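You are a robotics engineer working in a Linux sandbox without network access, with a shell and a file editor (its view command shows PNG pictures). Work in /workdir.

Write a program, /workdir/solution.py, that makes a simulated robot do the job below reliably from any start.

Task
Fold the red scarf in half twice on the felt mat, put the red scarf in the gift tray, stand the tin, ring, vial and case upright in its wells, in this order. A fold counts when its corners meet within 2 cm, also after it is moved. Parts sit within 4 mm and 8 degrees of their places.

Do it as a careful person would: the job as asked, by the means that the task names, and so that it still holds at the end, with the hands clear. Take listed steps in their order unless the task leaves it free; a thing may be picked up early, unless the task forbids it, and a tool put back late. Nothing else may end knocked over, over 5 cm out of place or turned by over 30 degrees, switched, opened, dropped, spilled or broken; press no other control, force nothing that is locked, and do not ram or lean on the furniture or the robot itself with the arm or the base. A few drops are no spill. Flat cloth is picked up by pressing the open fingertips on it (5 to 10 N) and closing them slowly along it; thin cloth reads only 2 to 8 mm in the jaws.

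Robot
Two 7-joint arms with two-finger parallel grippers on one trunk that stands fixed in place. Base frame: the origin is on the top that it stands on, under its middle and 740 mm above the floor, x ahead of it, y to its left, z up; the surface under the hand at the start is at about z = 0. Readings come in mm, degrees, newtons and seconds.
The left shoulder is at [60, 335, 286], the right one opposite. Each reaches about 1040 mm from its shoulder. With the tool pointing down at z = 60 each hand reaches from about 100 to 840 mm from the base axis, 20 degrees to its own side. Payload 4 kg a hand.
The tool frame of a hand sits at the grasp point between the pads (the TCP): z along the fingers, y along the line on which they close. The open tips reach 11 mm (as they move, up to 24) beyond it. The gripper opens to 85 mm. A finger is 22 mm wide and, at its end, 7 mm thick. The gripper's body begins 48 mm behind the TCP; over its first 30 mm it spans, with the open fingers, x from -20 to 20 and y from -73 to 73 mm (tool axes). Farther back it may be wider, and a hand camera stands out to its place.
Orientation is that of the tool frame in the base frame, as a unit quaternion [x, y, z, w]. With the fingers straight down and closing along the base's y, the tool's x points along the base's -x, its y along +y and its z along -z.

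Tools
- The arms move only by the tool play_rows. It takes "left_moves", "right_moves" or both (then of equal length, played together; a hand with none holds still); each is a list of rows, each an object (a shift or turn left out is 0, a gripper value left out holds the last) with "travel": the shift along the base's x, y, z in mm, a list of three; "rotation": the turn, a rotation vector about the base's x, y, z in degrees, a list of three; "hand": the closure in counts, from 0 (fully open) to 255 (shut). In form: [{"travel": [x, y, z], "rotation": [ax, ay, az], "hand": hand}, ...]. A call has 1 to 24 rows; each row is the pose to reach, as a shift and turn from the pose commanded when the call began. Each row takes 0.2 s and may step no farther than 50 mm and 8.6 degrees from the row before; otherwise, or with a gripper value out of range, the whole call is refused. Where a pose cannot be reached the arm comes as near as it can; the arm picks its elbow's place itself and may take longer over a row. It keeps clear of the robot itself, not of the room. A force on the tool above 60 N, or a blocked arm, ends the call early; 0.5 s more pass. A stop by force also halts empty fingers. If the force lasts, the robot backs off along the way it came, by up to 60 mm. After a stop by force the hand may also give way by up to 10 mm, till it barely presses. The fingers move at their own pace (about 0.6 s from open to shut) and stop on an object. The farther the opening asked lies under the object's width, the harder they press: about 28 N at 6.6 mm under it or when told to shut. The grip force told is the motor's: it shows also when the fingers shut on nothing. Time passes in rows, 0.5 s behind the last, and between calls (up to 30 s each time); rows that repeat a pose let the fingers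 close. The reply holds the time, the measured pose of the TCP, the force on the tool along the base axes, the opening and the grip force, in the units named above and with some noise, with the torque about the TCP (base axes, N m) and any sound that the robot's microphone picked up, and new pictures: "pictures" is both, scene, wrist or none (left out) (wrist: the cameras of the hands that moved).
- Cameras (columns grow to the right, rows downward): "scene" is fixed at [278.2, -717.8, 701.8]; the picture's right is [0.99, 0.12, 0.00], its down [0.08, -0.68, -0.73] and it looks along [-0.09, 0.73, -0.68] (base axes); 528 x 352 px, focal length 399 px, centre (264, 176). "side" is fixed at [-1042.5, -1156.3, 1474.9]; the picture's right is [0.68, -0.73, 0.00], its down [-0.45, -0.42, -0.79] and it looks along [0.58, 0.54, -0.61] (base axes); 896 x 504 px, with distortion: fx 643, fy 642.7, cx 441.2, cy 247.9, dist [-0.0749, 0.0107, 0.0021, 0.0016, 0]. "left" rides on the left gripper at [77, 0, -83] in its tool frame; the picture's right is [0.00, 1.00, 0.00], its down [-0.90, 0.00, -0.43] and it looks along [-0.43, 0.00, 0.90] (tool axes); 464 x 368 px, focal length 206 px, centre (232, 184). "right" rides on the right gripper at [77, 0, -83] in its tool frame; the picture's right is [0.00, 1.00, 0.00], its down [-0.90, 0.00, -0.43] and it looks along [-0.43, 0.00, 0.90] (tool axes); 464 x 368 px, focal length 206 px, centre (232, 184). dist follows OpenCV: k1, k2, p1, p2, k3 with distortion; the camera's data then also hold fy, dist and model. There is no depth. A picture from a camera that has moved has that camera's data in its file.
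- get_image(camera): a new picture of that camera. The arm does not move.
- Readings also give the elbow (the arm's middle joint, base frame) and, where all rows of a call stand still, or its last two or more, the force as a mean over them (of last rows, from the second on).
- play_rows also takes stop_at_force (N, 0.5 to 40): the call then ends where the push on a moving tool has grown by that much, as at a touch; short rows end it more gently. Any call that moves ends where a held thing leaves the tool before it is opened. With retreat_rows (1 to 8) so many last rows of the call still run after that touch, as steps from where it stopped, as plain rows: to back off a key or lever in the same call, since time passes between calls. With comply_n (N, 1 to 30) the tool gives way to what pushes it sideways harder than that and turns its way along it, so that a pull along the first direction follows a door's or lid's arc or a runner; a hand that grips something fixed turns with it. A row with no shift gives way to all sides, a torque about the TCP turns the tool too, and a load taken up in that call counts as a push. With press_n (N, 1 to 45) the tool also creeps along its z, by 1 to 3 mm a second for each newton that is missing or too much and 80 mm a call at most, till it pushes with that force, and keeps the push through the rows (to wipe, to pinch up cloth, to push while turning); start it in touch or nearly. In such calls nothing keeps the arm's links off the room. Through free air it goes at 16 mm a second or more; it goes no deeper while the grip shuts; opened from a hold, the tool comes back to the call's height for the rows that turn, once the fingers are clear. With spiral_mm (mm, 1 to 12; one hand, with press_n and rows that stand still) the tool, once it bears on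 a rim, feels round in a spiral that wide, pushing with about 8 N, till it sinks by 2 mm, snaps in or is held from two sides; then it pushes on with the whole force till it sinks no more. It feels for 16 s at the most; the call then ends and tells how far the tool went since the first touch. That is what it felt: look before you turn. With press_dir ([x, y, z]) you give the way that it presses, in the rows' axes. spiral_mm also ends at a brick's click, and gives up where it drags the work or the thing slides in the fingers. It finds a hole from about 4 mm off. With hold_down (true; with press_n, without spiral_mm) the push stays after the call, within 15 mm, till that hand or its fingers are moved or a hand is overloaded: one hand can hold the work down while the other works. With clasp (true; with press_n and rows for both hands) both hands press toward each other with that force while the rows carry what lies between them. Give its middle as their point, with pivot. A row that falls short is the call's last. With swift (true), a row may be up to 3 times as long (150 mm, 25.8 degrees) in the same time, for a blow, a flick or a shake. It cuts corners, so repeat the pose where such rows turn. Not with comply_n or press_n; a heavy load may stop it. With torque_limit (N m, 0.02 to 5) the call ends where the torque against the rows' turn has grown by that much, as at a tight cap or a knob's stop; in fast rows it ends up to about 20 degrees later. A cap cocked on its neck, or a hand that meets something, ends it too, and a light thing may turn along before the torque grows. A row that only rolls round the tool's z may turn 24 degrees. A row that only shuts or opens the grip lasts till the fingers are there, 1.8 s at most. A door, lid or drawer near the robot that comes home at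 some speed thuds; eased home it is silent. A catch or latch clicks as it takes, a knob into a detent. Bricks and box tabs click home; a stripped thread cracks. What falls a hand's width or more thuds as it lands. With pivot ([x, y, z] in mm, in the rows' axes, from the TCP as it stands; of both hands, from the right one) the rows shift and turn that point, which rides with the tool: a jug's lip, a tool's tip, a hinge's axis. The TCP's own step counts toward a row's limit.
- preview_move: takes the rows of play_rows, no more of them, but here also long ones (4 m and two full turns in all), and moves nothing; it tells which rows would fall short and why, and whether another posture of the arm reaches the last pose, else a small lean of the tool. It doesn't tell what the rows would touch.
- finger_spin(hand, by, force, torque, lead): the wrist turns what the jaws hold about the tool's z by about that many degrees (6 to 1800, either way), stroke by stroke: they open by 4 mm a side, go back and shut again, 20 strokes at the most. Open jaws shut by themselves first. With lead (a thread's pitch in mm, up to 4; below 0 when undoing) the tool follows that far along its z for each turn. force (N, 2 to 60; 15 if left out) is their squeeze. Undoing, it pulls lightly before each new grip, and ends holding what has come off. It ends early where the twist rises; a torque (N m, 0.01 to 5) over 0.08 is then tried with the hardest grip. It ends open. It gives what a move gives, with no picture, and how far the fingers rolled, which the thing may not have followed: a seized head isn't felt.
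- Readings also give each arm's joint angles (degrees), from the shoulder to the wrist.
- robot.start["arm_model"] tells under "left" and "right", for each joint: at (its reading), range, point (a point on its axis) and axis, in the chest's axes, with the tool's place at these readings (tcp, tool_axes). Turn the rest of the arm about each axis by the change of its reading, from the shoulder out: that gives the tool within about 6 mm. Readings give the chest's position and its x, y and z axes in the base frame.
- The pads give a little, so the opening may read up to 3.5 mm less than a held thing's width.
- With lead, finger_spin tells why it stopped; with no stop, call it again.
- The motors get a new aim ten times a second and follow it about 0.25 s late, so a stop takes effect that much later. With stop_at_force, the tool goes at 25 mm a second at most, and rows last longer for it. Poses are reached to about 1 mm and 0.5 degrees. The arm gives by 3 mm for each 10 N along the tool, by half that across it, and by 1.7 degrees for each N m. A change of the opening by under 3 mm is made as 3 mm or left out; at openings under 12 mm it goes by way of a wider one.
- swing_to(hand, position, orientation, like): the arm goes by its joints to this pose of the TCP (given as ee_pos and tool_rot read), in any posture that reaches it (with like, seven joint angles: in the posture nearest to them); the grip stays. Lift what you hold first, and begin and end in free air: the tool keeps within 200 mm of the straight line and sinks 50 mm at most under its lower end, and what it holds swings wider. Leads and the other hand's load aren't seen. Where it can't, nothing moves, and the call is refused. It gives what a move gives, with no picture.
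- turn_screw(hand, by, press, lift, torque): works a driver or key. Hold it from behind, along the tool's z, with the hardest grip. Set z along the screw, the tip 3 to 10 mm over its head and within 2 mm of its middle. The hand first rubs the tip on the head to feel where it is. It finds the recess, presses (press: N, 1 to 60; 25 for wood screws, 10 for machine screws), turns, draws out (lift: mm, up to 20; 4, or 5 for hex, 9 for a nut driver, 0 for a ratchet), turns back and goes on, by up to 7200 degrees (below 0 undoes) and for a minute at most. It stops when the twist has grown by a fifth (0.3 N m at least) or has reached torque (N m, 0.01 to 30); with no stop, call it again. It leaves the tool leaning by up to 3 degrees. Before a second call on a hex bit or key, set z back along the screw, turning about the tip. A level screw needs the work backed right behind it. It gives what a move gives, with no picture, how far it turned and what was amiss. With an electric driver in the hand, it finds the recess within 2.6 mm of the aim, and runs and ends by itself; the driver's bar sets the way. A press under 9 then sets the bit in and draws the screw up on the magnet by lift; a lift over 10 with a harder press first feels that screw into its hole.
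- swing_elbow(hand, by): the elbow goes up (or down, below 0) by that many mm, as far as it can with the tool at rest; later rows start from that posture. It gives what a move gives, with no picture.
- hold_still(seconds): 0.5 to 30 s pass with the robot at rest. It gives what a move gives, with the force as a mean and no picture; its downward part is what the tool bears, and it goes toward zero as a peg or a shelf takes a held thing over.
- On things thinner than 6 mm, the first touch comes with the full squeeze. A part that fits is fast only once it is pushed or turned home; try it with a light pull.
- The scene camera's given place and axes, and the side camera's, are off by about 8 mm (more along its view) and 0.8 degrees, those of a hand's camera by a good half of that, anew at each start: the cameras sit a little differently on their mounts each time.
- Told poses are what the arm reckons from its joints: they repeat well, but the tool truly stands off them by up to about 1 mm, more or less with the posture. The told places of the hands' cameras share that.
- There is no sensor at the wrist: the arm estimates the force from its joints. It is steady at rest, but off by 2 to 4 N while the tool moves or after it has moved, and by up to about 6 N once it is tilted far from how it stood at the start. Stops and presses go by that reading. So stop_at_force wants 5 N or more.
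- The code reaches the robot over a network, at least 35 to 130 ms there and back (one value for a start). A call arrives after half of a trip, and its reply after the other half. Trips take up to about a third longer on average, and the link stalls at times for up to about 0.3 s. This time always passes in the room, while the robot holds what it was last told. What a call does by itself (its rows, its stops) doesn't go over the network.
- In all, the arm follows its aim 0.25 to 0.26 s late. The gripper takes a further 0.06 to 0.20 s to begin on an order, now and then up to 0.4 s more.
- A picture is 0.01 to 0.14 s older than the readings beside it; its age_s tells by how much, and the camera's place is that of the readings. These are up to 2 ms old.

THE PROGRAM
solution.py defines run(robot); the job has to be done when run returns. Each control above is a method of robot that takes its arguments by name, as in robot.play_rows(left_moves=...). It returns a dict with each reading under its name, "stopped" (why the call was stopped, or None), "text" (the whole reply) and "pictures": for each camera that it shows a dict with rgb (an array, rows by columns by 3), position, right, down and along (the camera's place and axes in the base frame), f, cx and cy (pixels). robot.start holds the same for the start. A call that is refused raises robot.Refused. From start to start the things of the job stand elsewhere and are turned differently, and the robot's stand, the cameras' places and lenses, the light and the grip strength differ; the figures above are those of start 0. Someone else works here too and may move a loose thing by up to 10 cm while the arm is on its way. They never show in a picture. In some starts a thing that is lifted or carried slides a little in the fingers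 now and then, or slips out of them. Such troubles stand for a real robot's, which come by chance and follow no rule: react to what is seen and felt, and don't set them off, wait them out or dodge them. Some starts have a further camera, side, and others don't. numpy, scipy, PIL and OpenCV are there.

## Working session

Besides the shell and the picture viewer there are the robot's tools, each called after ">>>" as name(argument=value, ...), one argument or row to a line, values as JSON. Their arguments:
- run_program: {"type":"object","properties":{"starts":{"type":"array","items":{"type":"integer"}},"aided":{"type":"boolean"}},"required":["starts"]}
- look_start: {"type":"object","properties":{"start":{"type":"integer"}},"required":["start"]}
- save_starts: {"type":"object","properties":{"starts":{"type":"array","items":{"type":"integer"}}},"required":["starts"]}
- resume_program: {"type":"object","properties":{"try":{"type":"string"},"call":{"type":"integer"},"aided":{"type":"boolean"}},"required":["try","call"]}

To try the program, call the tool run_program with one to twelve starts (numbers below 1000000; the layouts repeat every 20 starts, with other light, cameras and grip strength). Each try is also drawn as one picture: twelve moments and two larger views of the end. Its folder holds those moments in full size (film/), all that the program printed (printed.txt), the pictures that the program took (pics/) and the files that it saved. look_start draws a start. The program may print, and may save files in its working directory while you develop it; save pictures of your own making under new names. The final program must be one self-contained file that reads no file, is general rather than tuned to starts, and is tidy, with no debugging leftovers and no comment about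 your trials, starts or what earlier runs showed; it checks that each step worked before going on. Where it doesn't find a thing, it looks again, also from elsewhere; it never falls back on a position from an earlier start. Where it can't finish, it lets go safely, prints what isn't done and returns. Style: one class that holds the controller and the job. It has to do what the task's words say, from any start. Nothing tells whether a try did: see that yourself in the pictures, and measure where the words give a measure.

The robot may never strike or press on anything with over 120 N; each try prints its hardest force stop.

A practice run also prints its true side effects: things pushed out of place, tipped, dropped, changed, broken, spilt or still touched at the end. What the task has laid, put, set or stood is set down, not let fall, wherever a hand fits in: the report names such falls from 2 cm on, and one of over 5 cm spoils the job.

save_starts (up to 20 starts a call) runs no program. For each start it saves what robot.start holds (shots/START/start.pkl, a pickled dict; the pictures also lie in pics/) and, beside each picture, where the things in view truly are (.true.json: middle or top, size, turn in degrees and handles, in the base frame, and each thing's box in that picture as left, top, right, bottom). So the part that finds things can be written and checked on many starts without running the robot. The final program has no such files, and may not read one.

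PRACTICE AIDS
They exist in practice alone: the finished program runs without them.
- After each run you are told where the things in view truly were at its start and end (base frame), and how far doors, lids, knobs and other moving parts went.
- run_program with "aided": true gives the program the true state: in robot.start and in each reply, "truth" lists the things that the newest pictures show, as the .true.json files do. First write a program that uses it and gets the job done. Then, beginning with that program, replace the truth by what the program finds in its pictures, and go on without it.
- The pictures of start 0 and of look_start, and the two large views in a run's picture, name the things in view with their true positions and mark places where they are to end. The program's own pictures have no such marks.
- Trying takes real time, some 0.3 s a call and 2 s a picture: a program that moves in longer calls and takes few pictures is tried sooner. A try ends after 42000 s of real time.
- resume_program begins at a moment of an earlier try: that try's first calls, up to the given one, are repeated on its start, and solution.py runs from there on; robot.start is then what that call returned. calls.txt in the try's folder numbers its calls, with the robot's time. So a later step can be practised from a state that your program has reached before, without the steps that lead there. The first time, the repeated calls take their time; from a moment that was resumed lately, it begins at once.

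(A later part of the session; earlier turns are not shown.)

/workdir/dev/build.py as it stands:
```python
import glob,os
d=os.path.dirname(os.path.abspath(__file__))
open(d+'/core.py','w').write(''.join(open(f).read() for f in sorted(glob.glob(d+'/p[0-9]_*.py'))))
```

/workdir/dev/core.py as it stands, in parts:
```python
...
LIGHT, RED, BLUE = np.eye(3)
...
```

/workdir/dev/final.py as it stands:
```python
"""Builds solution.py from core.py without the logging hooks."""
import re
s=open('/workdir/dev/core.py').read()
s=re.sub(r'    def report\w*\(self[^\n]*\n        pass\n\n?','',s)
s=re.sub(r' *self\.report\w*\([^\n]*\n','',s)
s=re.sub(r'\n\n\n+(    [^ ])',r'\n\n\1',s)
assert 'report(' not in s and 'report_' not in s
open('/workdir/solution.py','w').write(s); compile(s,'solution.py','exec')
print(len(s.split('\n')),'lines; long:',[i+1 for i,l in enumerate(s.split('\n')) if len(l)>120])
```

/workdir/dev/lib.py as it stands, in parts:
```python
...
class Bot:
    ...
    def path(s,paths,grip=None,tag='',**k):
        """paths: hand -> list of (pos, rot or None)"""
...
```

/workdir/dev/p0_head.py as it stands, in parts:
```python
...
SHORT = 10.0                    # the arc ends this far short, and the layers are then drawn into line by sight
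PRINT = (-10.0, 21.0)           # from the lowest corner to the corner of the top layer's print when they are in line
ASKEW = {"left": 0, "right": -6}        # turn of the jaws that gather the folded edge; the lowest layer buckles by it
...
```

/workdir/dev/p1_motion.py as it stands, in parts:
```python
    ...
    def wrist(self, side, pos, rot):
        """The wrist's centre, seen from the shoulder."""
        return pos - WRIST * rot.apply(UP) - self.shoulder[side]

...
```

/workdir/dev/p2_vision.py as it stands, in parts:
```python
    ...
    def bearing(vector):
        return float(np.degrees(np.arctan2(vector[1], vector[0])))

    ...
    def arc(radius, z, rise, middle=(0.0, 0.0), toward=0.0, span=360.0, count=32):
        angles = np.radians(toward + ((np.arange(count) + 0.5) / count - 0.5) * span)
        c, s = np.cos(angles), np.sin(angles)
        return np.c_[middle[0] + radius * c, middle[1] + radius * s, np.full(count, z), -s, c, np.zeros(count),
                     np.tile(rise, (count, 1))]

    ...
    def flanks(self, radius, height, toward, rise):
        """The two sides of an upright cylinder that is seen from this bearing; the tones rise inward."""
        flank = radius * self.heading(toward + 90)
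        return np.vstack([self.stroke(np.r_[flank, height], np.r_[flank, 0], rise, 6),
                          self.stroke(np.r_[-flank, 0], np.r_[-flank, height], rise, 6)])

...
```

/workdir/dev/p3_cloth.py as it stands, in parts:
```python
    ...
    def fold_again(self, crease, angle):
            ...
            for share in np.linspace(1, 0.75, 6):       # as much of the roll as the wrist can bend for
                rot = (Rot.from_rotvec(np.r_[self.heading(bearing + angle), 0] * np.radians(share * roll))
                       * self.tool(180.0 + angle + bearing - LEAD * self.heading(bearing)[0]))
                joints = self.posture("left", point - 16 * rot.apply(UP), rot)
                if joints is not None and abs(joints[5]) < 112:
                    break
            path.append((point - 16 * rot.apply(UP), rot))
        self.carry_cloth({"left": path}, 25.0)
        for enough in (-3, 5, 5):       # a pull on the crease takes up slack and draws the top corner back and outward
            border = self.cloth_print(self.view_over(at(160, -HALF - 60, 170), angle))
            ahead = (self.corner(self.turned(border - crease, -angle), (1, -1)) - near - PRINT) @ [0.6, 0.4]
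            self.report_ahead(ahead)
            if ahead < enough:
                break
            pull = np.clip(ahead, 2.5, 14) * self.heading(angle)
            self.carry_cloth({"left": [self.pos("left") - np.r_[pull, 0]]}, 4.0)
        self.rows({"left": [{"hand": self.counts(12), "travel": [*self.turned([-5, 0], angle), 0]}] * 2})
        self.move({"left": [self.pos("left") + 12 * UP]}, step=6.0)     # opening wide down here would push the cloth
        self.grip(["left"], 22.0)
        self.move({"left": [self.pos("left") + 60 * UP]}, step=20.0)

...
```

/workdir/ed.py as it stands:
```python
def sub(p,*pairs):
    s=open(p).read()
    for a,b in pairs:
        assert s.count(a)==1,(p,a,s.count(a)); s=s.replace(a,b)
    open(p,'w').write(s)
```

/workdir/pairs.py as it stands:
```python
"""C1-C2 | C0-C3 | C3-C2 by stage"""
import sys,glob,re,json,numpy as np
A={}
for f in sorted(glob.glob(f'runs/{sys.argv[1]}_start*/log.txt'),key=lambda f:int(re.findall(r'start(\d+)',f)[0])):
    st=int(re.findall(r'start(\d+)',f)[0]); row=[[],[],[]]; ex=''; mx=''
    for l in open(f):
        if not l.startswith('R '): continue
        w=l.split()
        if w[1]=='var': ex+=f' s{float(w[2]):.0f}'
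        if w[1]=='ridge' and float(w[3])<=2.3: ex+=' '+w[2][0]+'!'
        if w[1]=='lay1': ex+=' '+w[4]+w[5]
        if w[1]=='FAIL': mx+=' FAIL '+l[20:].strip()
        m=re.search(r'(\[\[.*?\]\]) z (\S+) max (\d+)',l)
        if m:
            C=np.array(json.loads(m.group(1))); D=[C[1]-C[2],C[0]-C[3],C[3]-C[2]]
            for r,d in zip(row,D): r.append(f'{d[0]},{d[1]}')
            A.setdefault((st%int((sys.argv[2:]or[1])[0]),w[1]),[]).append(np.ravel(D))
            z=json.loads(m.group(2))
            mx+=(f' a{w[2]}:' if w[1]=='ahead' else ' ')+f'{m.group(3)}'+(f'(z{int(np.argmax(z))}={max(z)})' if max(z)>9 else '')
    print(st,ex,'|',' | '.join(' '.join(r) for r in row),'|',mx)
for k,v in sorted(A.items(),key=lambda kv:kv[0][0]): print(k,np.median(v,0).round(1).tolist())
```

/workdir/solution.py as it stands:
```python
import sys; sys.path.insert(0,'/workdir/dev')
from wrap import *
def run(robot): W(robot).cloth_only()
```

```bash
cd /workdir && python3 ahead.py 225 222; python3 pairs.py 225; cat dev/wrap.py | head -120
```

```text
225_392 n1 a-4 near-C2 [-1. -1.] C2 moved [1. 3.] pr-near [-8.  9.] after [-2.  9.] top [10.5 -2. ] [12.5 -0.5] [14.5  1. ] C1 [ 7 11] z 4
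225_393 n2 a1 near-C2 [-1.  2.] C2 moved [3. 6.] pr-near [-9. 21.] after [-5. 21.] top [7.  8.5] [9.  9.5] [4. 7.] C1 [1 5] z 6
225_394 n2 a-4 near-C2 [-1. -2.] C2 moved [3. 7.] pr-near [-12.  14.] after [-20.   2.] top [ 2. -4.] [12.  4.] [14.  6.] C1 [-3  6] z 7
225_395 n2 a1 near-C2 [4. 2.] C2 moved [2. 6.] pr-near [-9. 23.] after [-6. 23.] top [9.  6.5] [9.5 6. ] [9.  7.5] C1 [ 9 10] z 6
225_396 n2 a1 near-C2 [0. 0.] C2 moved [3. 4.] pr-near [-10.  24.] after [-6. 24.] top [ 7. 10.] [ 9.  10.5] [2.  5.5] C1 [1 9] z 14
225_397 n2 a-2 near-C2 [-1.  2.] C2 moved [-1.  1.] pr-near [-10.  17.] after [-10.  17.] top [0.  0.5] [3.5 0.5] [-1.  -0.5] C1 [2 5] z 5
225_398 n2 a3 near-C2 [3. 1.] C2 moved [0. 0.] pr-near [-7. 24.] after [-7. 24.] top [10.5 12. ] [10.5 11.5] [5.  7.5] C1 [4 6] z 7
225_399 n2 a-4 near-C2 [-2.  1.] C2 moved [0. 3.] pr-near [-12.  15.] after [-10.  15.] top [6.5 3. ] [8.  3.5] [8. 6.] C1 [11 11] z 9
225_400 n2 a3 near-C2 [2. 2.] C2 moved [0. 1.] pr-near [-7. 25.] after [-7. 24.] top [10.5 14.5] [12.  14.5] [ 5.  10.5] C1 [ 9 14] z 8
225_404 n2 a2 near-C2 [0. 1.] C2 moved [2. 6.] pr-near [-8. 22.] after [-4. 23.] top [6. 6.] [6.5 6.5] [5. 5.] C1 [6 7] z 8
225_406 n2 a2 near-C2 [-1. -0.] C2 moved [2. 8.] pr-near [-8. 21.] after [-8. 22.] top [4.  1.5] [2.5 1.5] [2. 5.] C1 [5 8] z 6
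225_409 n2 a2 near-C2 [ 1. -2.] C2 moved [0. 5.] pr-near [-9. 24.] after [-4. 25.] top [7.  5.5] [11.   7.5] [13.5 12.5] C1 [-2  4] z 4
222_380 n2 a1 near-C2 [ 0. -0.] C2 moved [4. 6.] pr-near [-8. 19.] after [-5. 21.] top [6. 5.] [7.  5.5] [-1.  1.] C1 [2 6] z 6
222_381 n2 a1 near-C2 [ 2. -0.] C2 moved [2. 2.] pr-near [-10.  23.] after [-4. 24.] top [ 7. 13.] [10.  13.5] [1. 8.] C1 [6 8] z 23
222_382 n2 a0 near-C2 [-1. -1.] C2 moved [1. 7.] pr-near [-8. 19.] after [-5. 19.] top [7.  0.5] [9.5 1.5] [13.5  7. ] C1 [-3 10] z 6
222_383 n3 a2 near-C2 [ 0. -1.] C2 moved [4. 3.] pr-near [-10.  26.] after [-7. 25.] top [-1.5  8. ] [0. 8.] [-1.5 10. ] C1 [3 8] z 14
222_384 n1 a-5 near-C2 [2. 0.] C2 moved [2. 4.] pr-near [-16.  18.] after [-15.  19.] top [-28.5  84.5] [-29.5  84. ] [ 0. 55.] C1 [12 17] z 4
222_385 n2 a0 near-C2 [ 1. -1.] C2 moved [2. 5.] pr-near [-13.  25.] after [-10.  24.] top [3.  5.5] [3. 6.] [-2.  5.] C1 [-4  6] z 6
222_386 n2 a0 near-C2 [-1.  1.] C2 moved [3. 7.] pr-near [-11.  23.] after [-6. 24.] top [6. 7.] [8.5 8. ] [10.   8.5] C1 [12 12] z 7
222_387 n2 a1 near-C2 [ 0. -2.] C2 moved [4. 5.] pr-near [-8. 21.] after [-3. 20.] top [4.  5.5] [5.5 6. ] [2.5 8. ] C1 [3 7] z 4
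222_388 n2 a-1 near-C2 [-0.  1.] C2 moved [3. 5.] pr-near [-11.  19.] after [-9. 19.] top [0. 2.] [1.5 2.5] [0. 5.] C1 [8 9] z 6
222_389 n2 a2 near-C2 [-1. -0.] C2 moved [4. 6.] pr-near [-7. 22.] after [-7. 22.] top [3. 2.] [4. 2.] [0.  1.5] C1 [0 6] z 19
222_390 n2 a1 near-C2 [2. 1.] C2 moved [3. 3.] pr-near [-11.  26.] after [-10.  25.] top [ 5.  11.5] [ 4.5 10.5] [0.5 6.5] C1 [ 4 10] z 15
222_391 n2 a2 near-C2 [-1.  2.] C2 moved [3. 5.] pr-near [-9. 23.] after [-8. 22.] top [4.  5.5] [5.5 6. ] [ 9. 11.] C1 [1 8] z 5
[ 1.96 -9.56 20.84 -7.35 20.6   3.96  8.83  5.65  9.52  4.71  8.31]
[ 0.35  2.15  4.09  3.73  5.37  7.47 16.42  8.11 16.02  5.32 10.23]
[[-0.25  0.2  -0.42  0.06 -0.44  0.36 -0.27  0.47 -0.23  1.   -0.08]
 [-0.44 -0.6   0.05 -0.36  0.06 -0.84  0.96 -0.83  0.97 -0.08  1.  ]]
392  s24 [-9,3][0,3] | 3,4 2,4 2,5 -2,12 7,11 8,11 | -5,-8 1,-7 3,-7 -2,-7 3,-6 4,-6 | 13,2 12,3 14,1 18,3 13,4 14,4 |  a-4:13 14 19 24(z2=59) 16 17
393  s16 [-7,4][-1,4] | -1,4 -1,4 -1,4 0,3 -2,6 1,5 1,5 | -4,-7 -4,-7 0,-5 -1,-6 1,-4 4,-4 4,-4 | 12,15 9,12 9,12 5,12 -2,9 2,9 2,9 |  a4:19 a1:15 15 13 9(z2=51) 9 9
394  s17 [1,-4][-13,-4] | -10,-1 -10,-1 -8,0 -7,1 -5,6 -3,6 -3,6 | -4,-6 -4,-6 4,-4 2,-8 1,-5 8,-8 8,-7 | 6,1 4,-1 10,6 11,6 12,7 10,10 10,9 |  a-3:16 a-4:14 21 20 23(z1=54) 22 21
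395  s18 [-2,4][3,4] | 6,5 6,6 5,4 7,7 -1,10 9,10 10,10 | 6,0 6,-1 7,0 6,0 3,1 10,5 10,5 | 14,13 6,7 6,6 7,7 7,7 4,5 4,5 |  a9:23 a1:13 15 15 15(z2=61) 17 17
396  s24 [-2,2][-2,2] | -1,3 -1,4 -2,3 0,3 0,7 1,9 2,9 | -2,-6 -2,-6 2,-5 2,-5 12,-4 4,-3 2,-2 | 15,19 8,13 8,13 5,9 6,7 0,7 2,7 |  a7:24 a1:15 16 10 20(z0=67) 12(z0=14) 9
397  s28 [2,0][-3,1] | 2,2 0,3 1,2 0,2 0,6 2,5 2,5 | 10,3 12,3 11,3 5,1 12,2 6,1 6,1 | -2,-2 -6,-1 -2,-1 0,1 2,-2 -4,-1 -4,-1 |  a-1:11 a-2:12 11 5 18(z3=62) 9 9
398  s30 [-2,3][3,3] | 3,4 3,4 4,4 4,4 -9,6 4,6 5,6 | 5,-1 5,-2 5,-1 -1,-3 10,-4 2,-1 2,-1 | 20,22 8,13 8,12 7,11 -1,10 4,8 5,8 |  a13:33 a3:17 17 13 19(z0=65) 9 10
399  s22 [-2,0][-1,1] | -1,2 0,2 0,2 2,6 2,10 11,11 11,12 | -4,-6 -3,-6 0,-5 -1,-6 1,-6 2,-2 3,-4 | 10,8 8,6 8,6 6,8 2,10 7,7 7,8 |  a-2:13 a-4:10 9 9 15(z2=59) 16 16
400  s18 [-2,7][5,7] | 5,9 6,11 7,11 7,11 -10,14 9,14 9,14 | 4,-5 3,-5 4,-5 -1,-6 5,-7 2,-5 1,-5 | 16,22 9,17 10,17 7,15 3,12 4,13 5,13 |  a9:27 a3:19 20 17 25(z0=65) 17 17
404  s28 [-2,3][-1,2] | 2,3 2,4 2,3 1,4 -1,8 6,7 5,7 | 4,-1 4,0 7,1 5,1 1,0 6,2 6,2 | 9,11 4,6 3,6 3,5 8,6 2,4 2,4 |  a6:16 a2:9 12 10 12(z3=65) 10 10
406  s31 [-1,0][-2,0] | -1,1 0,1 -1,1 1,3 -9,6 5,8 5,8 | 8,2 8,3 9,3 10,4 2,4 12,6 12,6 | 5,6 0,0 -2,0 -3,0 0,1 -4,2 -4,2 |  a7:16 a2:9 10 11 15(z3=58) 13 13
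409  s32 [-1,-2][-10,-2] | -6,0 -6,0 -5,0 -5,0 -2,5 -2,4 -2,4 | 2,-1 2,-1 6,1 6,2 1,3 9,5 8,5 | 10,9 6,6 8,7 9,9 -1,8 9,10 9,10 |  a6:21 a2:15 21 23 17(z1=57) 23 23
(0, 'ahead') [0.0, 3.0, 3.0, -2.0, 8.0, 8.0]
(0, 'flip') [0.5, 3.0, 4.5, -2.5, 8.0, 6.0]
(0, 'lifted') [1.0, 3.5, 2.5, -4.0, 6.5, 7.5]
(0, 'hung') [-2.0, 6.5, 1.5, -4.0, 2.5, 7.0]
(0, 'laid') [4.5, 7.5, 5.0, -1.5, 4.0, 7.0]
(0, 'tray') [5.0, 7.5, 5.0, -1.5, 4.5, 7.5]
"""Logging subclass for practice runs; the truth is only written down, never used."""
import os,time,pickle,sys,traceback,numpy as np
from PIL import Image
import core
from core import *
_f=open('log.txt','w')
def log(*a): _f.write(' '.join(str(x) for x in a)+'\n'); _f.flush()
import re
START=int((re.findall(r'start(\d+)',os.getcwd()) or [0])[-1])
def ri(v): return str(np.round(np.array(v,float)).astype(int).tolist()).replace(' ','')
def r1(v): return str(np.round(np.array(v,float),1).tolist()).replace(' ','')
NAMES=dict(tin='hair pin tin',ring='wooden scarf ring',vial='glitter vial',case='brooch case')
SKIP={'call','rows','follow','move','press','grip','travel','round_shoulder','swing','rise','view_from','view_over','look','carry_cloth','carry','<listcomp>','<dictcomp>','<genexpr>'}
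class W(Job):
    n=0
    def __init__(s,robot):
        super().__init__(robot); s.truth={}; s.note(robot.start); s.last={}
    def note(s,o):
        for x in o.get('truth',[]) or []: s.truth[x['name']+('_top' if 'top' in x else '')]=dict(x,n=s.n)
    def tag(s):
        f=sys._getframe(2)
        while f.f_code.co_name in SKIP: f=f.f_back
        return f.f_code.co_name
    def call(s,name,**k):
        t=time.time(); s.n+=1; tag=s.tag()
        try: o=super().call(name,**k)
        except s.robot.Refused as e:
            log(f'[{s.n} {tag} {name}] REFUSED',e); raise
        line=f"[{s.n} {tag} {name.replace('play_rows','')}] r{time.time()-t:.0f} t={o.get('clock')}"
        for h in SIDES:
            if h+'_moves' in k or k.get('hand')==h: line+=f" {h[0]}{r1(o[h+'_ee_pos'])} F{ri(o[h+'_contact_force'])} w{o[h+'_width']} g{o[h+'_grip_force']:.0f} q{ri(o[h+'_joint angles'])}"
        s.note(o)
        for x in o.get('truth',[]) or []:
            if x['name']=='red scarf': d=f" S{ri(x['own_corners'])} top{x['top_z']:.0f} op{x['lies_open']}"
            elif x['name'] in NAMES.values() or (x['name']=='gift tray' and 'centre' in x): d=f" {x['name'].split()[-1]}{ri(x['centre'])}y{x['yaw']:.0f}t{x['tilt']:.0f}"
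            else: continue
            if s.last.get(x['name'])!=d: line+=d; s.last[x['name']]=d
        log(line,*[l for l in o['text'].split('\n') if not l.startswith(('clock','left_','right_','chest','left joints allow','right joints allow','left mean','right mean','picture'))])
        for cam,p in (o.get('pictures') or {}).items():
            f=f'v{s.n:03d}_{tag}_{cam}'; Image.fromarray(np.asarray(p['rgb'],np.uint8)).save(f+'.png')
            pickle.dump({**{a:b for a,b in p.items() if a!='rgb'},'ee':o.get(cam+'_ee_pos'),'rot':o.get(cam+'_tool_rot'),'w':o.get(cam+'_width'),'truth':s.truth,'mount':s.mount.get(cam),'cast':s.cast.get(cam),'insert':s.insert,'done':list(s.done),'handled':set(s.handled)},open(f+'.pkl','wb'))
        return o
    def corners(s): return np.array(s.truth['red scarf']['own_corners']) if 'red scarf' in s.truth else None
    def spread(s,name,ref=None):
        C=s.corners()
        if C is None: return
        t=s.truth['red scarf']; D=max(np.linalg.norm(C[i]-C[j]) for i in range(4) for j in range(i))
        log('R',name,ri(C[:,:2]-(C[:,:2].mean(0) if ref is None else ref)),'z',ri(C[:,2]),'max',round(D),'top',round(t['top_z']),'op',t['lies_open'])
    def study_scarf(s,side,views):
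        super().study_scarf(side,views); log('R scarf',side,r1(s.scarf[side]),'mount',r1(s.mount[side]))
    def ridge(s,h,o):
        r=super().ridge(h,o); log('R ridge',h,round(r,1),s.width(h)); return r
    def pinch(s,spots,*a):
        log('R var',s.strength['left'],s.strength['right']); super().pinch(spots,*a); log('R pinch',[s.width(h) for h in spots],'g',[s.now[h+'_grip_force'] for h in spots])
    def crease_ends(s,*a):
        r=super().crease_ends(*a); s.spread('flip '+ri(r['left']-r['right'])); return r
    def pat(s,*a):
        s.spread('laid'); super().pat(*a); s.look('right')
    def left_behind(s,*a):
        r=super().left_behind(*a); s.spread(f'lifted {r:.2f} w{s.width("left")},{s.width("right")}'); return r
    def rows(s,rows,**k):
        o=super().rows(rows,**k)
        if len(rows)==2 and s.held and not getattr(s,'hung',0) and s.pos('right')[2]>190 and s.width('right')<10: s.hung=1; s.spread('hung')
        return o
    def report_ahead(s,x): s.spread(f'ahead {x:.0f}')
    def report_bay(s,x,y): log('R bay',ri([x.min(),x.max(),y.min()-BAY,y.max()-BAY]))
    def cloth_only(s):
        try:
            s.survey(); O,a=s.fold_once(); s.fold_again(O,a); s.stow_scarf(O,a)
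        except (RuntimeError,s.robot.Refused) as e: s.let_go(); print(e)
    def fold_once(s):
        O,a=super().fold_once(); C=s.corners()
        if C is not None: log('R lay1',ri(C[:,0]-O[0]),'d',ri((C[0]-C[3])[:2]),ri((C[1]-C[2])[:2]))
        return O,a
    def flip_shift(s,far,near,*a):
        r=super().flip_shift(far,near,*a); log('R seen',r1(far),r1(near),'shift',r1(r)); return r
    def stow_scarf(s,*a):
        try: super().stow_scarf(*a)
        finally: s.spread('tray')
    def study_wells(s):
        v=super().study_wells(); tr=s.truth.get('gift tray'); out=[]
        for name in PARTS:
            t=s.truth.get(NAMES[name])
            if t and tr and name in s.handled: out.append(f"{name}{'+' if name in s.done else '-'}{ri(np.array(t['centre'])-np.r_[tr['centre'][:2]+s.turned([PARTS[name][2],-107],tr['yaw']+90),8+PARTS[name][1]/2])}t{t['tilt']:.0f}")
        log('R wells',r1(s.insert[[0,1,5]]),*out); return v
    def plan(s,name,*a):
        r=super().plan(name,*a); log('R plan',name,ri(a[0][:2]),ri(r)); return r
    def report(s,name,expected,pose,support):
        t=s.truth.get(NAMES[name])
        log('R',sys._getframe(1).f_code.co_name,name,'seen',r1((pose-expected)[:3]) if pose is not None else None,round(support,2),*(['true',r1(np.array(t['centre'])-[0,0,PARTS[name][1]/2]-expected[:3]),'tilt',t['tilt']] if t else []))
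    def let_go(s):
        log('R FAIL',traceback.format_exc().strip().split('\n')[-1]); super().let_go()
    def parts_only(s):
        try:
            s.survey(); s.stand_parts()
            s.rise('right',220.)
        except (RuntimeError,s.robot.Refused) as e: s.let_go(); print(e)
```

```bash
cd /workdir && python3 - <<'E'
import sys
sys.path[:0]=['/workdir','/workdir/dev']
from ed import sub
sub('dev/p0_head.py',("PRINT = (-10.0, 21.0) ","PRINT = (-14.0, 17.0) "))
sub('dev/p3_cloth.py',("for enough in (-3, 5, 5):       # a pull","for attempt in range(3):        # a pull"),
("            if ahead < enough:\n","            if attempt and ahead < 6:\n"),
("np.clip(ahead, 2.5, 14)","np.clip(ahead, 5, 16)"))
E
python3 dev/build.py; python3 dev/final.py; cat dev/p1_motion.py
```

```text
1166 lines; long: [153, 421]
    # ------------------------------------------------------------------ readings and kinematics

    def call(self, name, **args):
        self.now = getattr(self.robot, name)(**args)
        return self.now

    def pos(self, side):
        return np.array(self.now[side + "_ee_pos"], float)

    def ori(self, side):
        return Rot.from_quat(self.now[side + "_tool_rot"])

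    def width(self, side):
        return float(self.now[side + "_width"])

    @staticmethod
    def tool(yaw, tilt=0.0):
        return Rot.from_euler("z", yaw, degrees=True) * DOWN * Rot.from_euler("y", -tilt, degrees=True)

    @staticmethod
    def counts(width):
        return int(round(np.clip(255 * (1 - width / 85.0), 0, 255)))

    @staticmethod
    def tip(width):
        """How far the fingertips reach beyond the TCP at this opening."""
        return 24.0 - 13.0 * (width / 85.0) ** 2

    def wrist(self, side, pos, rot):
        """The wrist's centre, seen from the shoulder."""
        return pos - WRIST * rot.apply(UP) - self.shoulder[side]

    def strain(self, side, pos, rot):
        """How far the wrist would be outside the room in which the arm works well."""
        reach = self.wrist(side, pos, rot)
        distance = np.linalg.norm(reach)
        return max(0.0, NEAR - distance, distance - FAR, 190.0 - np.linalg.norm(reach[:2]))

    def leaning(self, side, pos, yaw, toward=None):
        """The pose at pos that leans no more than its reach asks, along the arm or along the bearing given."""
        pos = np.array(pos, float)
        toward = self.bearing(pos - self.shoulder[side]) if toward is None else toward
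        hinge = np.r_[self.heading(toward + 90), 0]
        turns = [Rot.from_rotvec(hinge * np.radians(lean)) * self.tool(yaw) for lean in sorted(range(-36, 37), key=abs)]
        return pos, min(turns, key=lambda rot: self.strain(side, pos, rot))

    def within(self, side, point, least, most):
        """The point, shifted along the arm until it lies between these distances from the shoulder."""
        out = point - self.shoulder[side][:2]
        return point + out * (np.clip(np.linalg.norm(out), least, most) / np.linalg.norm(out) - 1)

    def chain(self, side, joints):
        """TCP, tool axes, and a point and the axis of each joint."""
        model = self.model[side]
        turn, shift = self.chest_axes, self.chest
        points, axes = np.empty((7, 3)), np.empty((7, 3))
        steps = Rot.from_rotvec(model["axis"] * np.radians(joints - model["at"])[:, None]).as_matrix()
        for i in range(7):
            points[i] = turn @ model["point"][i] + shift
            axes[i] = turn @ model["axis"][i]
            turn = turn @ steps[i]
            shift = points[i] - turn @ model["point"][i]
        return turn @ model["tcp"] + shift, turn @ model["tool_axes"].T, points, axes

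    def posture(self, side, pos, rot):
        """Joint angles that reach a pose with the elbow up, or None."""
        model, goal = self.model[side], rot.as_matrix()
        low, high = model["range"].T + np.array([[1.5], [-1.5]])
        joints = np.array([self.bearing(self.wrist(side, pos, rot)) * np.sign(model["axis"][0][2]), 25, 0, 100, 0, 55, 0])
        _, facing, _, axes = self.chain(side, joints)
        twist = Rot.from_matrix(goal @ facing.T).as_quat()
        joints[6] = (np.degrees(2 * np.arctan2(twist[:3] @ axes[6], twist[3])) + 180) % 360 - 180
        for step in range(60):
            joints = np.clip(joints, low, high)
            tcp, facing, points, axes = self.chain(side, joints)
            error = np.r_[(pos - tcp) / 300.0, Rot.from_matrix(goal @ facing.T).as_rotvec()]
            if step > 5 and np.abs(error).max() < 2e-3:
                return joints
            jacobian = np.vstack([np.cross(axes, tcp - points).T / 300.0, axes.T])
            inverse = jacobian.T @ np.linalg.inv(jacobian @ jacobian.T + 2e-3 * np.eye(6))
            upright = -0.3 * np.radians(joints) * (np.arange(7) == 2) * (step < 25)
            change = inverse @ error + upright - inverse @ (jacobian @ upright)
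            joints = joints + np.degrees(change * min(1.0, 0.4 / max(np.abs(change).max(), 1e-9)))
        return None

    def stance(self, side, pos, rot):
        """A pose as the wrist's radius and bearing about the shoulder, height, unwrapped yaw and the hand's lean."""
        reach = self.wrist(side, pos, rot)
        _, _, z, w = (DOWN.inv() * rot).as_quat()
        bearing = self.bearing(reach)
        yaw = bearing + (-np.degrees(2 * np.arctan2(z, w)) - bearing) % 360
        lean = np.degrees((self.tool(yaw).inv() * rot).as_rotvec())
        return np.r_[np.linalg.norm(reach[:2]), bearing, pos[2], yaw, lean[:2]]

    def from_stance(self, side, stance):
        radius, bearing, z, yaw = stance[:4]
        rot = self.tool(yaw) * Rot.from_rotvec(np.radians(np.r_[stance[4:], 0]))
        return np.r_[self.shoulder[side][:2] + radius * self.heading(bearing) + WRIST * rot.apply(UP)[:2], z], rot

    # ------------------------------------------------------------------ moving

    def rows(self, rows, **options):
        return self.call("play_rows", **{side + "_moves": r for side, r in rows.items()}, **options)

    def grip(self, sides, *widths):
        self.rows({side: [{"hand": self.counts(w)} for w in widths] for side in sides})

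    def spaced(self, paths, step):
        """Rows of poses through the waypoints of each hand; a waypoint is a position or (position, rotation)."""
        last = {side: (self.pos(side), self.ori(side)) for side in paths}
        rows = []
        for waypoints in zip(*paths.values()):
            goal = {s: w if isinstance(w, tuple) else (w, last[s][1]) for s, w in zip(paths, waypoints)}
            legs = {s: (goal[s][0] - last[s][0], (goal[s][1] * last[s][1].inv()).as_rotvec()) for s in paths}
            count = max(1, *(int(np.ceil(max(np.linalg.norm(shift) / step, np.degrees(np.linalg.norm(turn)) / 8.0)))
                             for shift, turn in legs.values()))
            rows += [{s: (last[s][0] + f * shift, Rot.from_rotvec(f * turn) * last[s][1])
                      for s, (shift, turn) in legs.items()} for f in np.arange(1, count + 1) / count]
            last = goal
        return rows

    def near(self, side, pos, rot, distance=6.0):
        return (np.linalg.norm(self.pos(side) - pos) < distance
                and np.degrees((rot * self.ori(side).inv()).magnitude()) < distance / 2)

    def follow(self, rows, grip=None, **options):
        """Plays rows of poses; tells whether the hands got through them."""
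        hand = {} if grip is None else {"hand": self.counts(grip)}
        while rows:
            batch, rows = rows[:24], rows[24:]
            moves = {}
            for side in batch[0]:
                here, back = self.pos(side), self.ori(side).inv()
                moves[side] = [{"travel": (row[side][0] - here).tolist(),
                                "rotation": np.degrees((row[side][1] * back).as_rotvec()).tolist(), **hand}
                               for row in batch]
            if self.rows(moves, **options)["stopped"] or not all(self.near(s, *p, 8.0) for s, p in batch[-1].items()):
                return False
            rows = rows and self.spaced({side: [row[side] for row in rows] for side in rows[0]}, 49.0)
        return True

    def move(self, paths, step=45.0, **options):
        return self.follow(self.spaced(paths, step), **options)

    def swing(self, side, pos, rot):
        """Goes by the joints, to an elbow-up posture where there is one."""
        like = self.posture(side, pos, rot)
        try:
            self.call("swing_to", hand=side, position=pos.tolist(), orientation=rot.as_quat().tolist(),
                      **({} if like is None else {"like": like.tolist()}))
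        except self.robot.Refused:
            return False
        return self.near(side, pos, rot)

    def orbit(self, side, pos, rot, step=40.0):
        """Poses round the shoulder, the way that keeps the wrist within its reach and its range of turn."""
        start, end = self.stance(side, self.pos(side), self.ori(side)), self.stance(side, pos, rot)
        span = end - start
        length = np.linalg.norm([span[0], np.radians(span[1]) * max(start[0], end[0]), span[2]])
        count = int(max(length / step, np.linalg.norm(span[3:]) / 7.5)) + 1
        return [self.from_stance(side, start + span * (k + 1) / count) for k in range(count)]

    def travel(self, side, pos, rot, **options):
        """Takes an empty hand through free air."""
        if self.move({side: self.orbit(side, pos, rot)}, step=48.0, **options):
            return True
        self.rise(side, 200.0)
        return (self.swing(side, np.r_[pos[:2], max(pos[2], 160.0)], rot)
                and self.move({side: [(pos, rot)]}, **options))

    def rise(self, side, z, **options):
        if self.pos(side)[2] < z - 3:
            self.move({side: [np.r_[self.pos(side)[:2], z]]}, **options)

    def view_from(self, side, point, z, yaw):
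        """A view from a pose in free air, or None where the hand does not get there."""
        if self.travel(side, *self.leaning(side, np.r_[point, z], yaw), grip=85.0):
            return self.look(side)
        return None

    def park(self, side):
        """Takes a hand up and over to its own side of the scarf."""
        sign = SIDES[side]
        aside = sign * max(335.0, sign * self.scarf[side][1] + 200.0)
        if not self.travel(side, *self.leaning(side, [350.0, aside, 360.0], 180.0), grip=85.0):
            raise RuntimeError(f"the {side} hand cannot get out of the way")
```

```bash
cd /workdir && cat dev/p4_parts.py; sed -n 415,425p solution.py
```

```text
    # ------------------------------------------------------------------ handling the parts

    def well(self, name):
        return self.insert[:2] + self.turned([PARTS[name][2], 0], self.insert[5])

    def study_wells(self):
        """Measures the insert from two sides and notes which parts stand in their wells. Gives the views."""
        for _ in range(3):
            self.rise("right", 130.0)
            above = self.within("right", self.insert[:2] + self.turned([10, 0], self.insert[5]), 240, 640)
            views = [self.view_from("right", above, 130.0, yaw + self.insert[5]) for yaw in (270, 180)]
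            if all(views):
                pose, support = self.fit(views, "insert", self.snap(views[0], "insert", self.insert, 12)[0])
                if support > 0.45:
                    self.insert = pose
                    seated = [name for name in PARTS if name in self.handled and self.seated(name, views)]
                    self.done = [step for step in self.done if step not in PARTS] + seated
                    return views
            self.find_tray()
        raise RuntimeError("the wells cannot be made out")

    def seated(self, name, views):
        """Whether a part stands on the floor of its well."""
        home = np.r_[self.well(name), WELL_FLOOR, 0, 0, self.insert[5]]
        pose, support = self.fit(views, name, home, free=(0, 1, 2), reaches=(4, 3, 2))
        self.report(name, home, pose, support)
        return support > 0.6 and np.linalg.norm(pose[:2] - home[:2]) < 3.5 and pose[2] < WELL_FLOOR + HIGH[name]

    def report(self, *args):
        pass

    def search(self, name, mistaken):
        """Looks at the table round the tray, from one place after the other, until the part seems to show."""
        def fresh(place):
            return all(np.linalg.norm(place - other) > 25 for other in mistaken)

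        self.rise("right", 200.0)
        best = LIKELY
        for offset in ((120, -70), (-60, -110), (260, -110), (60, 90), (-200, -80), (330, 60)):
            point = self.within("right", self.insert[:2] + self.turned(offset, self.insert[5]), 320, 600)
            view = np.linalg.norm(point) > 230 and self.view_from(
                "right", point, 330.0, 180.0 + self.bearing(point - self.shoulder["right"][:2]))
            if not view:
                continue
            for other in PARTS:
                if other not in self.done:
                    pose, support = self.find_part(view, other, 0.0, fresh)
                    if support > (best if other == name else SURE[other] + 0.1):
                        self.loose[other], best = pose, support if other == name else best
            if best > SURE[name] + 0.1:
                break
        return name in self.loose

    def holding(self, name, foot, yaw, tilt):
        """The pose of the hand that holds a part with its foot here: the fingers leave its lowest 10 mm free."""
        rot = self.tool(yaw, tilt)
        c, s = self.heading(abs(tilt))
        return foot + (10.5 + 11 * s + 8 * c) * UP - (self.tip(PARTS[name][0]) - 8) * rot.apply(UP), rot

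    def others(self, name):
        """Place, radius and top of the other parts, as far as they are known."""
        feet = {**self.loose, **{other: np.r_[self.well(other), WELL_FLOOR] for other in PARTS if other in self.done}}
        return [(foot[:2], PARTS[other][0] * (0.7 if other == "case" else 0.5), foot[2] + PARTS[other][1])
                for other, foot in feet.items() if other != name]

    def crowding(self, name, pos, rot):
        """How near the open hand comes to the other parts, the tray and the robot's own posts; 0 when clear."""
        half = PARTS[name][0] / 2 + OPEN_BY / 2 + 4
        balls = np.array([[x, s * half, 14, 5] for x in (-7, 7) for s in (-1, 1)]
                         + [[0, s * 55, -62, 24] for s in (-1, 1)] + [[84, s * 12, -86, 16] for s in (-1, 1)], float)
        spots = pos + rot.apply(balls[:, :3])
        posts = self.others(name) + [(self.shoulder["right"][:2], 55, 400), (self.chest[:2], 60, 900)]
        gaps = [np.maximum(np.linalg.norm(spots[:, :2] - place, axis=1) - radius, spots[:, 2] - top)
                for place, radius, top in posts]
        x, y = self.turned(spots[:, :2] - self.insert[:2], -self.insert[5]).T
        wall = np.abs(np.maximum(np.abs(x) - 107, np.abs(y - 107) - 148)) - 2
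        gaps.append(np.maximum(wall, spots[:, 2] - 30))
        return float(np.clip(10 + balls[:, 3] - np.min(gaps, 0), 0, None).sum())

    def goal(self, name, pose):
        """Where a part goes: into its well, or first back to the table if it has come to rest elsewhere in the tray."""
        return self.origin if pose[2] > 0 else np.r_[self.well(name), WELL_FLOOR]

    def plan(self, name, pose):
        """Yaw at the part, yaw at its goal and the tilt kept between them, so that the part stays upright."""
        def awkward(foot, yaw, tilt):
            pos, rot = self.holding(name, foot, yaw, tilt)
            twist = (yaw - self.bearing(self.wrist("right", pos, rot))) % 360
            return 10 * (self.strain("right", pos, rot) + max(0, abs(twist - 180) - 160))

        seat, plans = self.goal(name, pose), []
        for tilt in range(0, 37, 3):
            drop = min((self.insert[5] + a for a in (180, 0)), key=lambda yaw: awkward(seat, yaw, tilt))
            for yaw in (pose[5] + np.arange(0, 360, 90) if name == "case" else np.arange(0, 360, 15)):
                if all(abs((yaw - other + 180) % 360 - 180) > 20 for other in self.blocked[name]):
                    cost = (tilt + awkward(seat, drop, tilt) + awkward(pose[:3], yaw, tilt)
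                            + 3 * self.crowding(name, *self.holding(name, pose[:3], yaw, tilt))
                            + 6 * abs(self.heading(yaw - self.insert[5])[0]) + 0.01 * abs(yaw % 360 - 200))
                    plans.append((cost, yaw, drop, tilt))
        if not plans:
            raise RuntimeError(f"the hand cannot get at the {name}")
        return min(plans)[1:]

    def approach(self, name):
        """Comes down over a part, look by look, following it if it is moved. Gives the grasp that fits, or None."""
        mistaken, plan, planned, level = [], None, None, 0
        for _ in range(24):
            if name not in self.loose and not self.search(name, mistaken):
                return None
            pose = self.loose[name]
            if plan is None or np.linalg.norm(pose[:2] - planned[:2]) > 8:
                plan, planned, level = self.plan(name, pose), pose, 0
            yaw, drop, tilt = plan
            yaw += (pose[5] - planned[5] + 45) % 90 - 45
            pos, rot = self.holding(name, pose[:3], yaw, tilt)
            if level == len(HOVERS):
                return pose, yaw, drop, tilt
            self.rise("right", pos[2] + HOVERS[level])
            if not self.travel("right", pos + HOVERS[level] * UP, rot, grip=PARTS[name][0] + OPEN_BY):
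                self.blocked[name].append(yaw)
                plan = None
                continue
            seen, support = self.find_part(self.look("right"), name, pose[2],
                                           lambda place: np.linalg.norm(place - pose[:2]) < 130)
            self.report(name, pose, seen, support)
            if support < SURE[name] - 0.15 * (pose[2] > 0):
                if level == 0:
                    mistaken.append(pose[:2])
                del self.loose[name]
                plan, self.blocked[name] = None, []
                continue
            self.loose[name] = seen
            level += np.linalg.norm(seen[:2] - pose[:2]) < (8 if level == 0 else 2.5)
        return None

    def holds(self, name):
        return abs(self.width("right") - PARTS[name][0] + 1.5) < 3.5 and self.now["right_grip_force"] > 3

    def in_hand(self, name, foot, turn):
        """Measures how far the held part has slid down. Gives its foot in the tool's frame; None if gone or askew."""
        view, rot = self.look("right"), self.ori("right")
        if not self.holds(name):
            return None
        expected = np.r_[self.pos("right") + rot.apply(foot), 0, 0, self.bearing(rot.apply([0, 1, 0])) + turn]
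        pose, support = max((self.fit([view], name, expected - [0, 0, slid, 0, 0, 0], free=(2,))
                             for slid in (0, 4, 8, 12)), key=lambda found: found[1])
        self.report(name, expected, pose, support)
        return rot.inv().apply(pose[:3] - self.pos("right")) if support > 0.3 else None

    def set_down(self):
        """Lowers the hand until what it holds, or a finger, bears on something, and lets go."""
        if self.now["right_grip_force"] > 1.5 and self.width("right") > 10:
            self.move({"right": [np.r_[self.pos("right")[:2], 22.0]]}, step=4.0, stop_at_force=6.0)
        self.grip(["right"], self.width("right") + 7)
        self.move({"right": [self.pos("right") + 30 * UP]}, step=10.0)

    def pick(self, name, pose, yaw, tilt):
        """Grips a part and lifts it. Gives its foot in the tool's frame, or None."""
        width = PARTS[name][0]
        pos, rot = self.holding(name, pose[:3], yaw, tilt)
        self.move({"right": [(pos + (HOVERS[-1] - 4) * UP, rot)]})
        if not self.move({"right": [(pos, rot)]}, step=6.0, stop_at_force=8.0):
            self.blocked[name].append(yaw)
        else:
            self.grip(["right"], width - 1.3 - 112 / self.strength["right"])     # about 18 N: the case is brittle
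            if self.holds(name):
                foot = self.ori("right").inv().apply(pose[:3] - self.pos("right")) * (1, 0, 1)
                self.move({"right": [pos + CARRY * UP]}, step=12.0)
                held = self.in_hand(name, foot, 0.0)
                if held is not None and np.linalg.norm(held - foot) < 4:
                    return foot
                self.set_down()
        self.grip(["right"], width + OPEN_BY)
        return None

    def carry(self, name, foot, place, rot):
        """Takes the held part over a place, as low as the things on its way allow. Tells whether it arrives."""
        way = np.array([pos[:2] for pos, _ in self.orbit("right", np.r_[place, CARRY] - rot.apply(foot), rot, 20.0)])
        tops = [top for at, radius, top in self.others(name)
                if np.linalg.norm(way - at, axis=1).min() < radius + 0.7 * PARTS[name][0] + 20]
        tops += [height for other, (_, height, _) in PARTS.items() if other not in (name, *self.done, *self.loose)]
        goal = np.r_[place, max([CARRY] + [top + 12 for top in tops])] - rot.apply(foot)
        self.rise("right", goal[2])
        return self.move({"right": self.orbit("right", goal, rot, 20.0)}) and self.holds(name)

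    def seat(self, name, foot, rot):
        """Sets the part that is held over its well into it, and lets go."""
        def hand(z):
            return np.r_[self.well(name), z] - rot.apply(foot), rot

        self.move({"right": [hand(INSERT_TOP + 20)]}, step=12.0)
        held = self.in_hand(name, foot, 0.0)
        if held is not None and np.linalg.norm(held - foot) > 3:
            foot = held
        if self.holds(name):
            self.move({"right": [hand(INSERT_TOP + 6)]}, step=12.0)
            self.move({"right": [hand(WELL_FLOOR - 1.5)]}, step=2.0, stop_at_force=6.0)
        if self.holds(name) and self.pos("right")[2] > hand(WELL_FLOOR + 2.5)[0][2]:
            self.rows({"right": [{}] * 3}, press_n=10.0, press_dir=[0, 0, -1], spiral_mm=4.0)
        clear = np.r_[self.turned([0, max(0.0, PARTS[name][0] - 32) / 9], self.insert[5]), 0.5]     # of the tray's wall
        self.rows({"right": [{"hand": self.counts(PARTS[name][0] + 5), "travel": clear.tolist()}] * 3})
        self.move({"right": [self.pos("right") + 36 * UP]}, step=9.0)

    def stand(self, name, views):
        """One try at standing a part in its well."""
        if name in self.handled:
            pose, support = max((self.find_part(view, name, INSERT_TOP - 2, lambda place: True) for view in views),
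                                key=lambda found: found[1])
            if support > SURE[name] - 0.15:
                self.loose[name] = pose
        grasp = self.approach(name)
        if grasp is None:
            raise RuntimeError(f"the {name} is not in sight")
        pose, yaw, drop, tilt = grasp
        foot = self.pick(name, pose, yaw, tilt)
        if foot is None:
            return
        goal, rot = self.goal(name, pose), self.tool(drop, tilt)
        self.handled.add(name)
        self.blocked[name] = []
        del self.loose[name]
        if pose[2] == 0:
            self.origin = pose[:3]
        if self.carry(name, foot, goal[:2], rot) and pose[2] == 0:
            self.seat(name, foot, rot)
        else:
            self.loose[name] = np.r_[(self.pos("right") + self.ori("right").apply(foot))[:2], 0, 0, 0, drop]
            self.set_down()

    def stand_parts(self):
        for _ in range(14):
            views = self.study_wells()
            waiting = [name for name in PARTS if name not in self.done]
            if not waiting:
                return
            self.stand(waiting[0], views)
        raise RuntimeError("the parts do not stay in their wells")

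    # ------------------------------------------------------------------ the job

    def let_go(self):
        """Sets down whatever a hand still holds, opens the jaws and lifts the hands."""
        for side in SIDES:
            try:
                if self.now[side + "_grip_force"] > 5 and self.width(side) > 0.25:
                    self.move({side: [np.r_[self.pos(side)[:2], 30.0]]}, step=10.0, stop_at_force=8.0)
                self.grip([side], min(85.0, self.width(side) + 25))
                self.rise(side, 200.0)
            except self.robot.Refused as refusal:
                print(f"The {side} hand could not be cleared: {refusal}")

    def work(self):
        try:
            self.survey()
            crease, angle = self.fold_once()
            self.done.append("first fold")
            self.fold_again(crease, angle)
            self.done.append("second fold")
            self.stow_scarf(crease, angle)
            self.done.append("scarf in the tray")
            self.stand_parts()
            self.rise("right", 220.0)
            print("The scarf lies folded in the tray and the four parts stand in their wells.")
        except (RuntimeError, self.robot.Refused) as trouble:
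            self.let_go()
            missing = [step for step in ("first fold", "second fold", "scarf in the tray", *PARTS)
                       if step not in self.done]
            print(f"Stopped: {trouble}. Not done: {', '.join(missing)}.")


def run(robot):
    Job(robot).work()
    def drawing(self, name, eye):
        """The edges of a thing, in its own frame, that a camera at eye sees."""
        if name == "tin":
            return np.vstack([self.arc(24.1, 25.0, -BLUE / 0.13 - LIGHT / 0.3), self.arc(20.5, 25.0, -RED / 0.08)])
        near = self.bearing(eye)
        if name == "ring":
            return np.vstack([self.arc(10.55, 26.3, LIGHT / 0.3, count=24), self.flanks(16.2, 25, near, (RED - BLUE) / 0.1),
                              self.arc(15.2, 1.0, (BLUE - RED) / 0.15, toward=near, span=170, count=12),
                              self.arc(16.2, 25.0, (BLUE - RED) / 0.08, toward=near + 180, span=170, count=6)])
        if name == "vial":
            return np.vstack([self.arc(8.6, 31.3, (-RED - 0.2 * LIGHT) / 0.2, toward=near, span=130, count=16),
```

```bash
cd /workdir && python3 - <<'E'
import sys
sys.path[:0]=['/workdir','/workdir/dev']
from ed import sub
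sub('dev/p1_motion.py',("""        joints = np.array([self.bearing(self.wrist(side, pos, rot)) * np.sign(model["axis"][0][2]), 25, 0, 100, 0, 55, 0])
""","""        swivel = self.bearing(self.wrist(side, pos, rot)) * np.sign(model["axis"][0][2])
        joints = np.array([swivel, 25, 0, 100, 0, 55, 0])
"""))
sub('dev/p2_vision.py',("""self.arc(10.55, 26.3, LIGHT / 0.3, count=24), self.flanks(""","""self.arc(10.55, 26.3, LIGHT / 0.3, count=24),
                              self.flanks("""))
E
python3 dev/build.py; python3 dev/final.py; cp solution.py dev/final_226.py
```

```text
1168 lines; long: []
```

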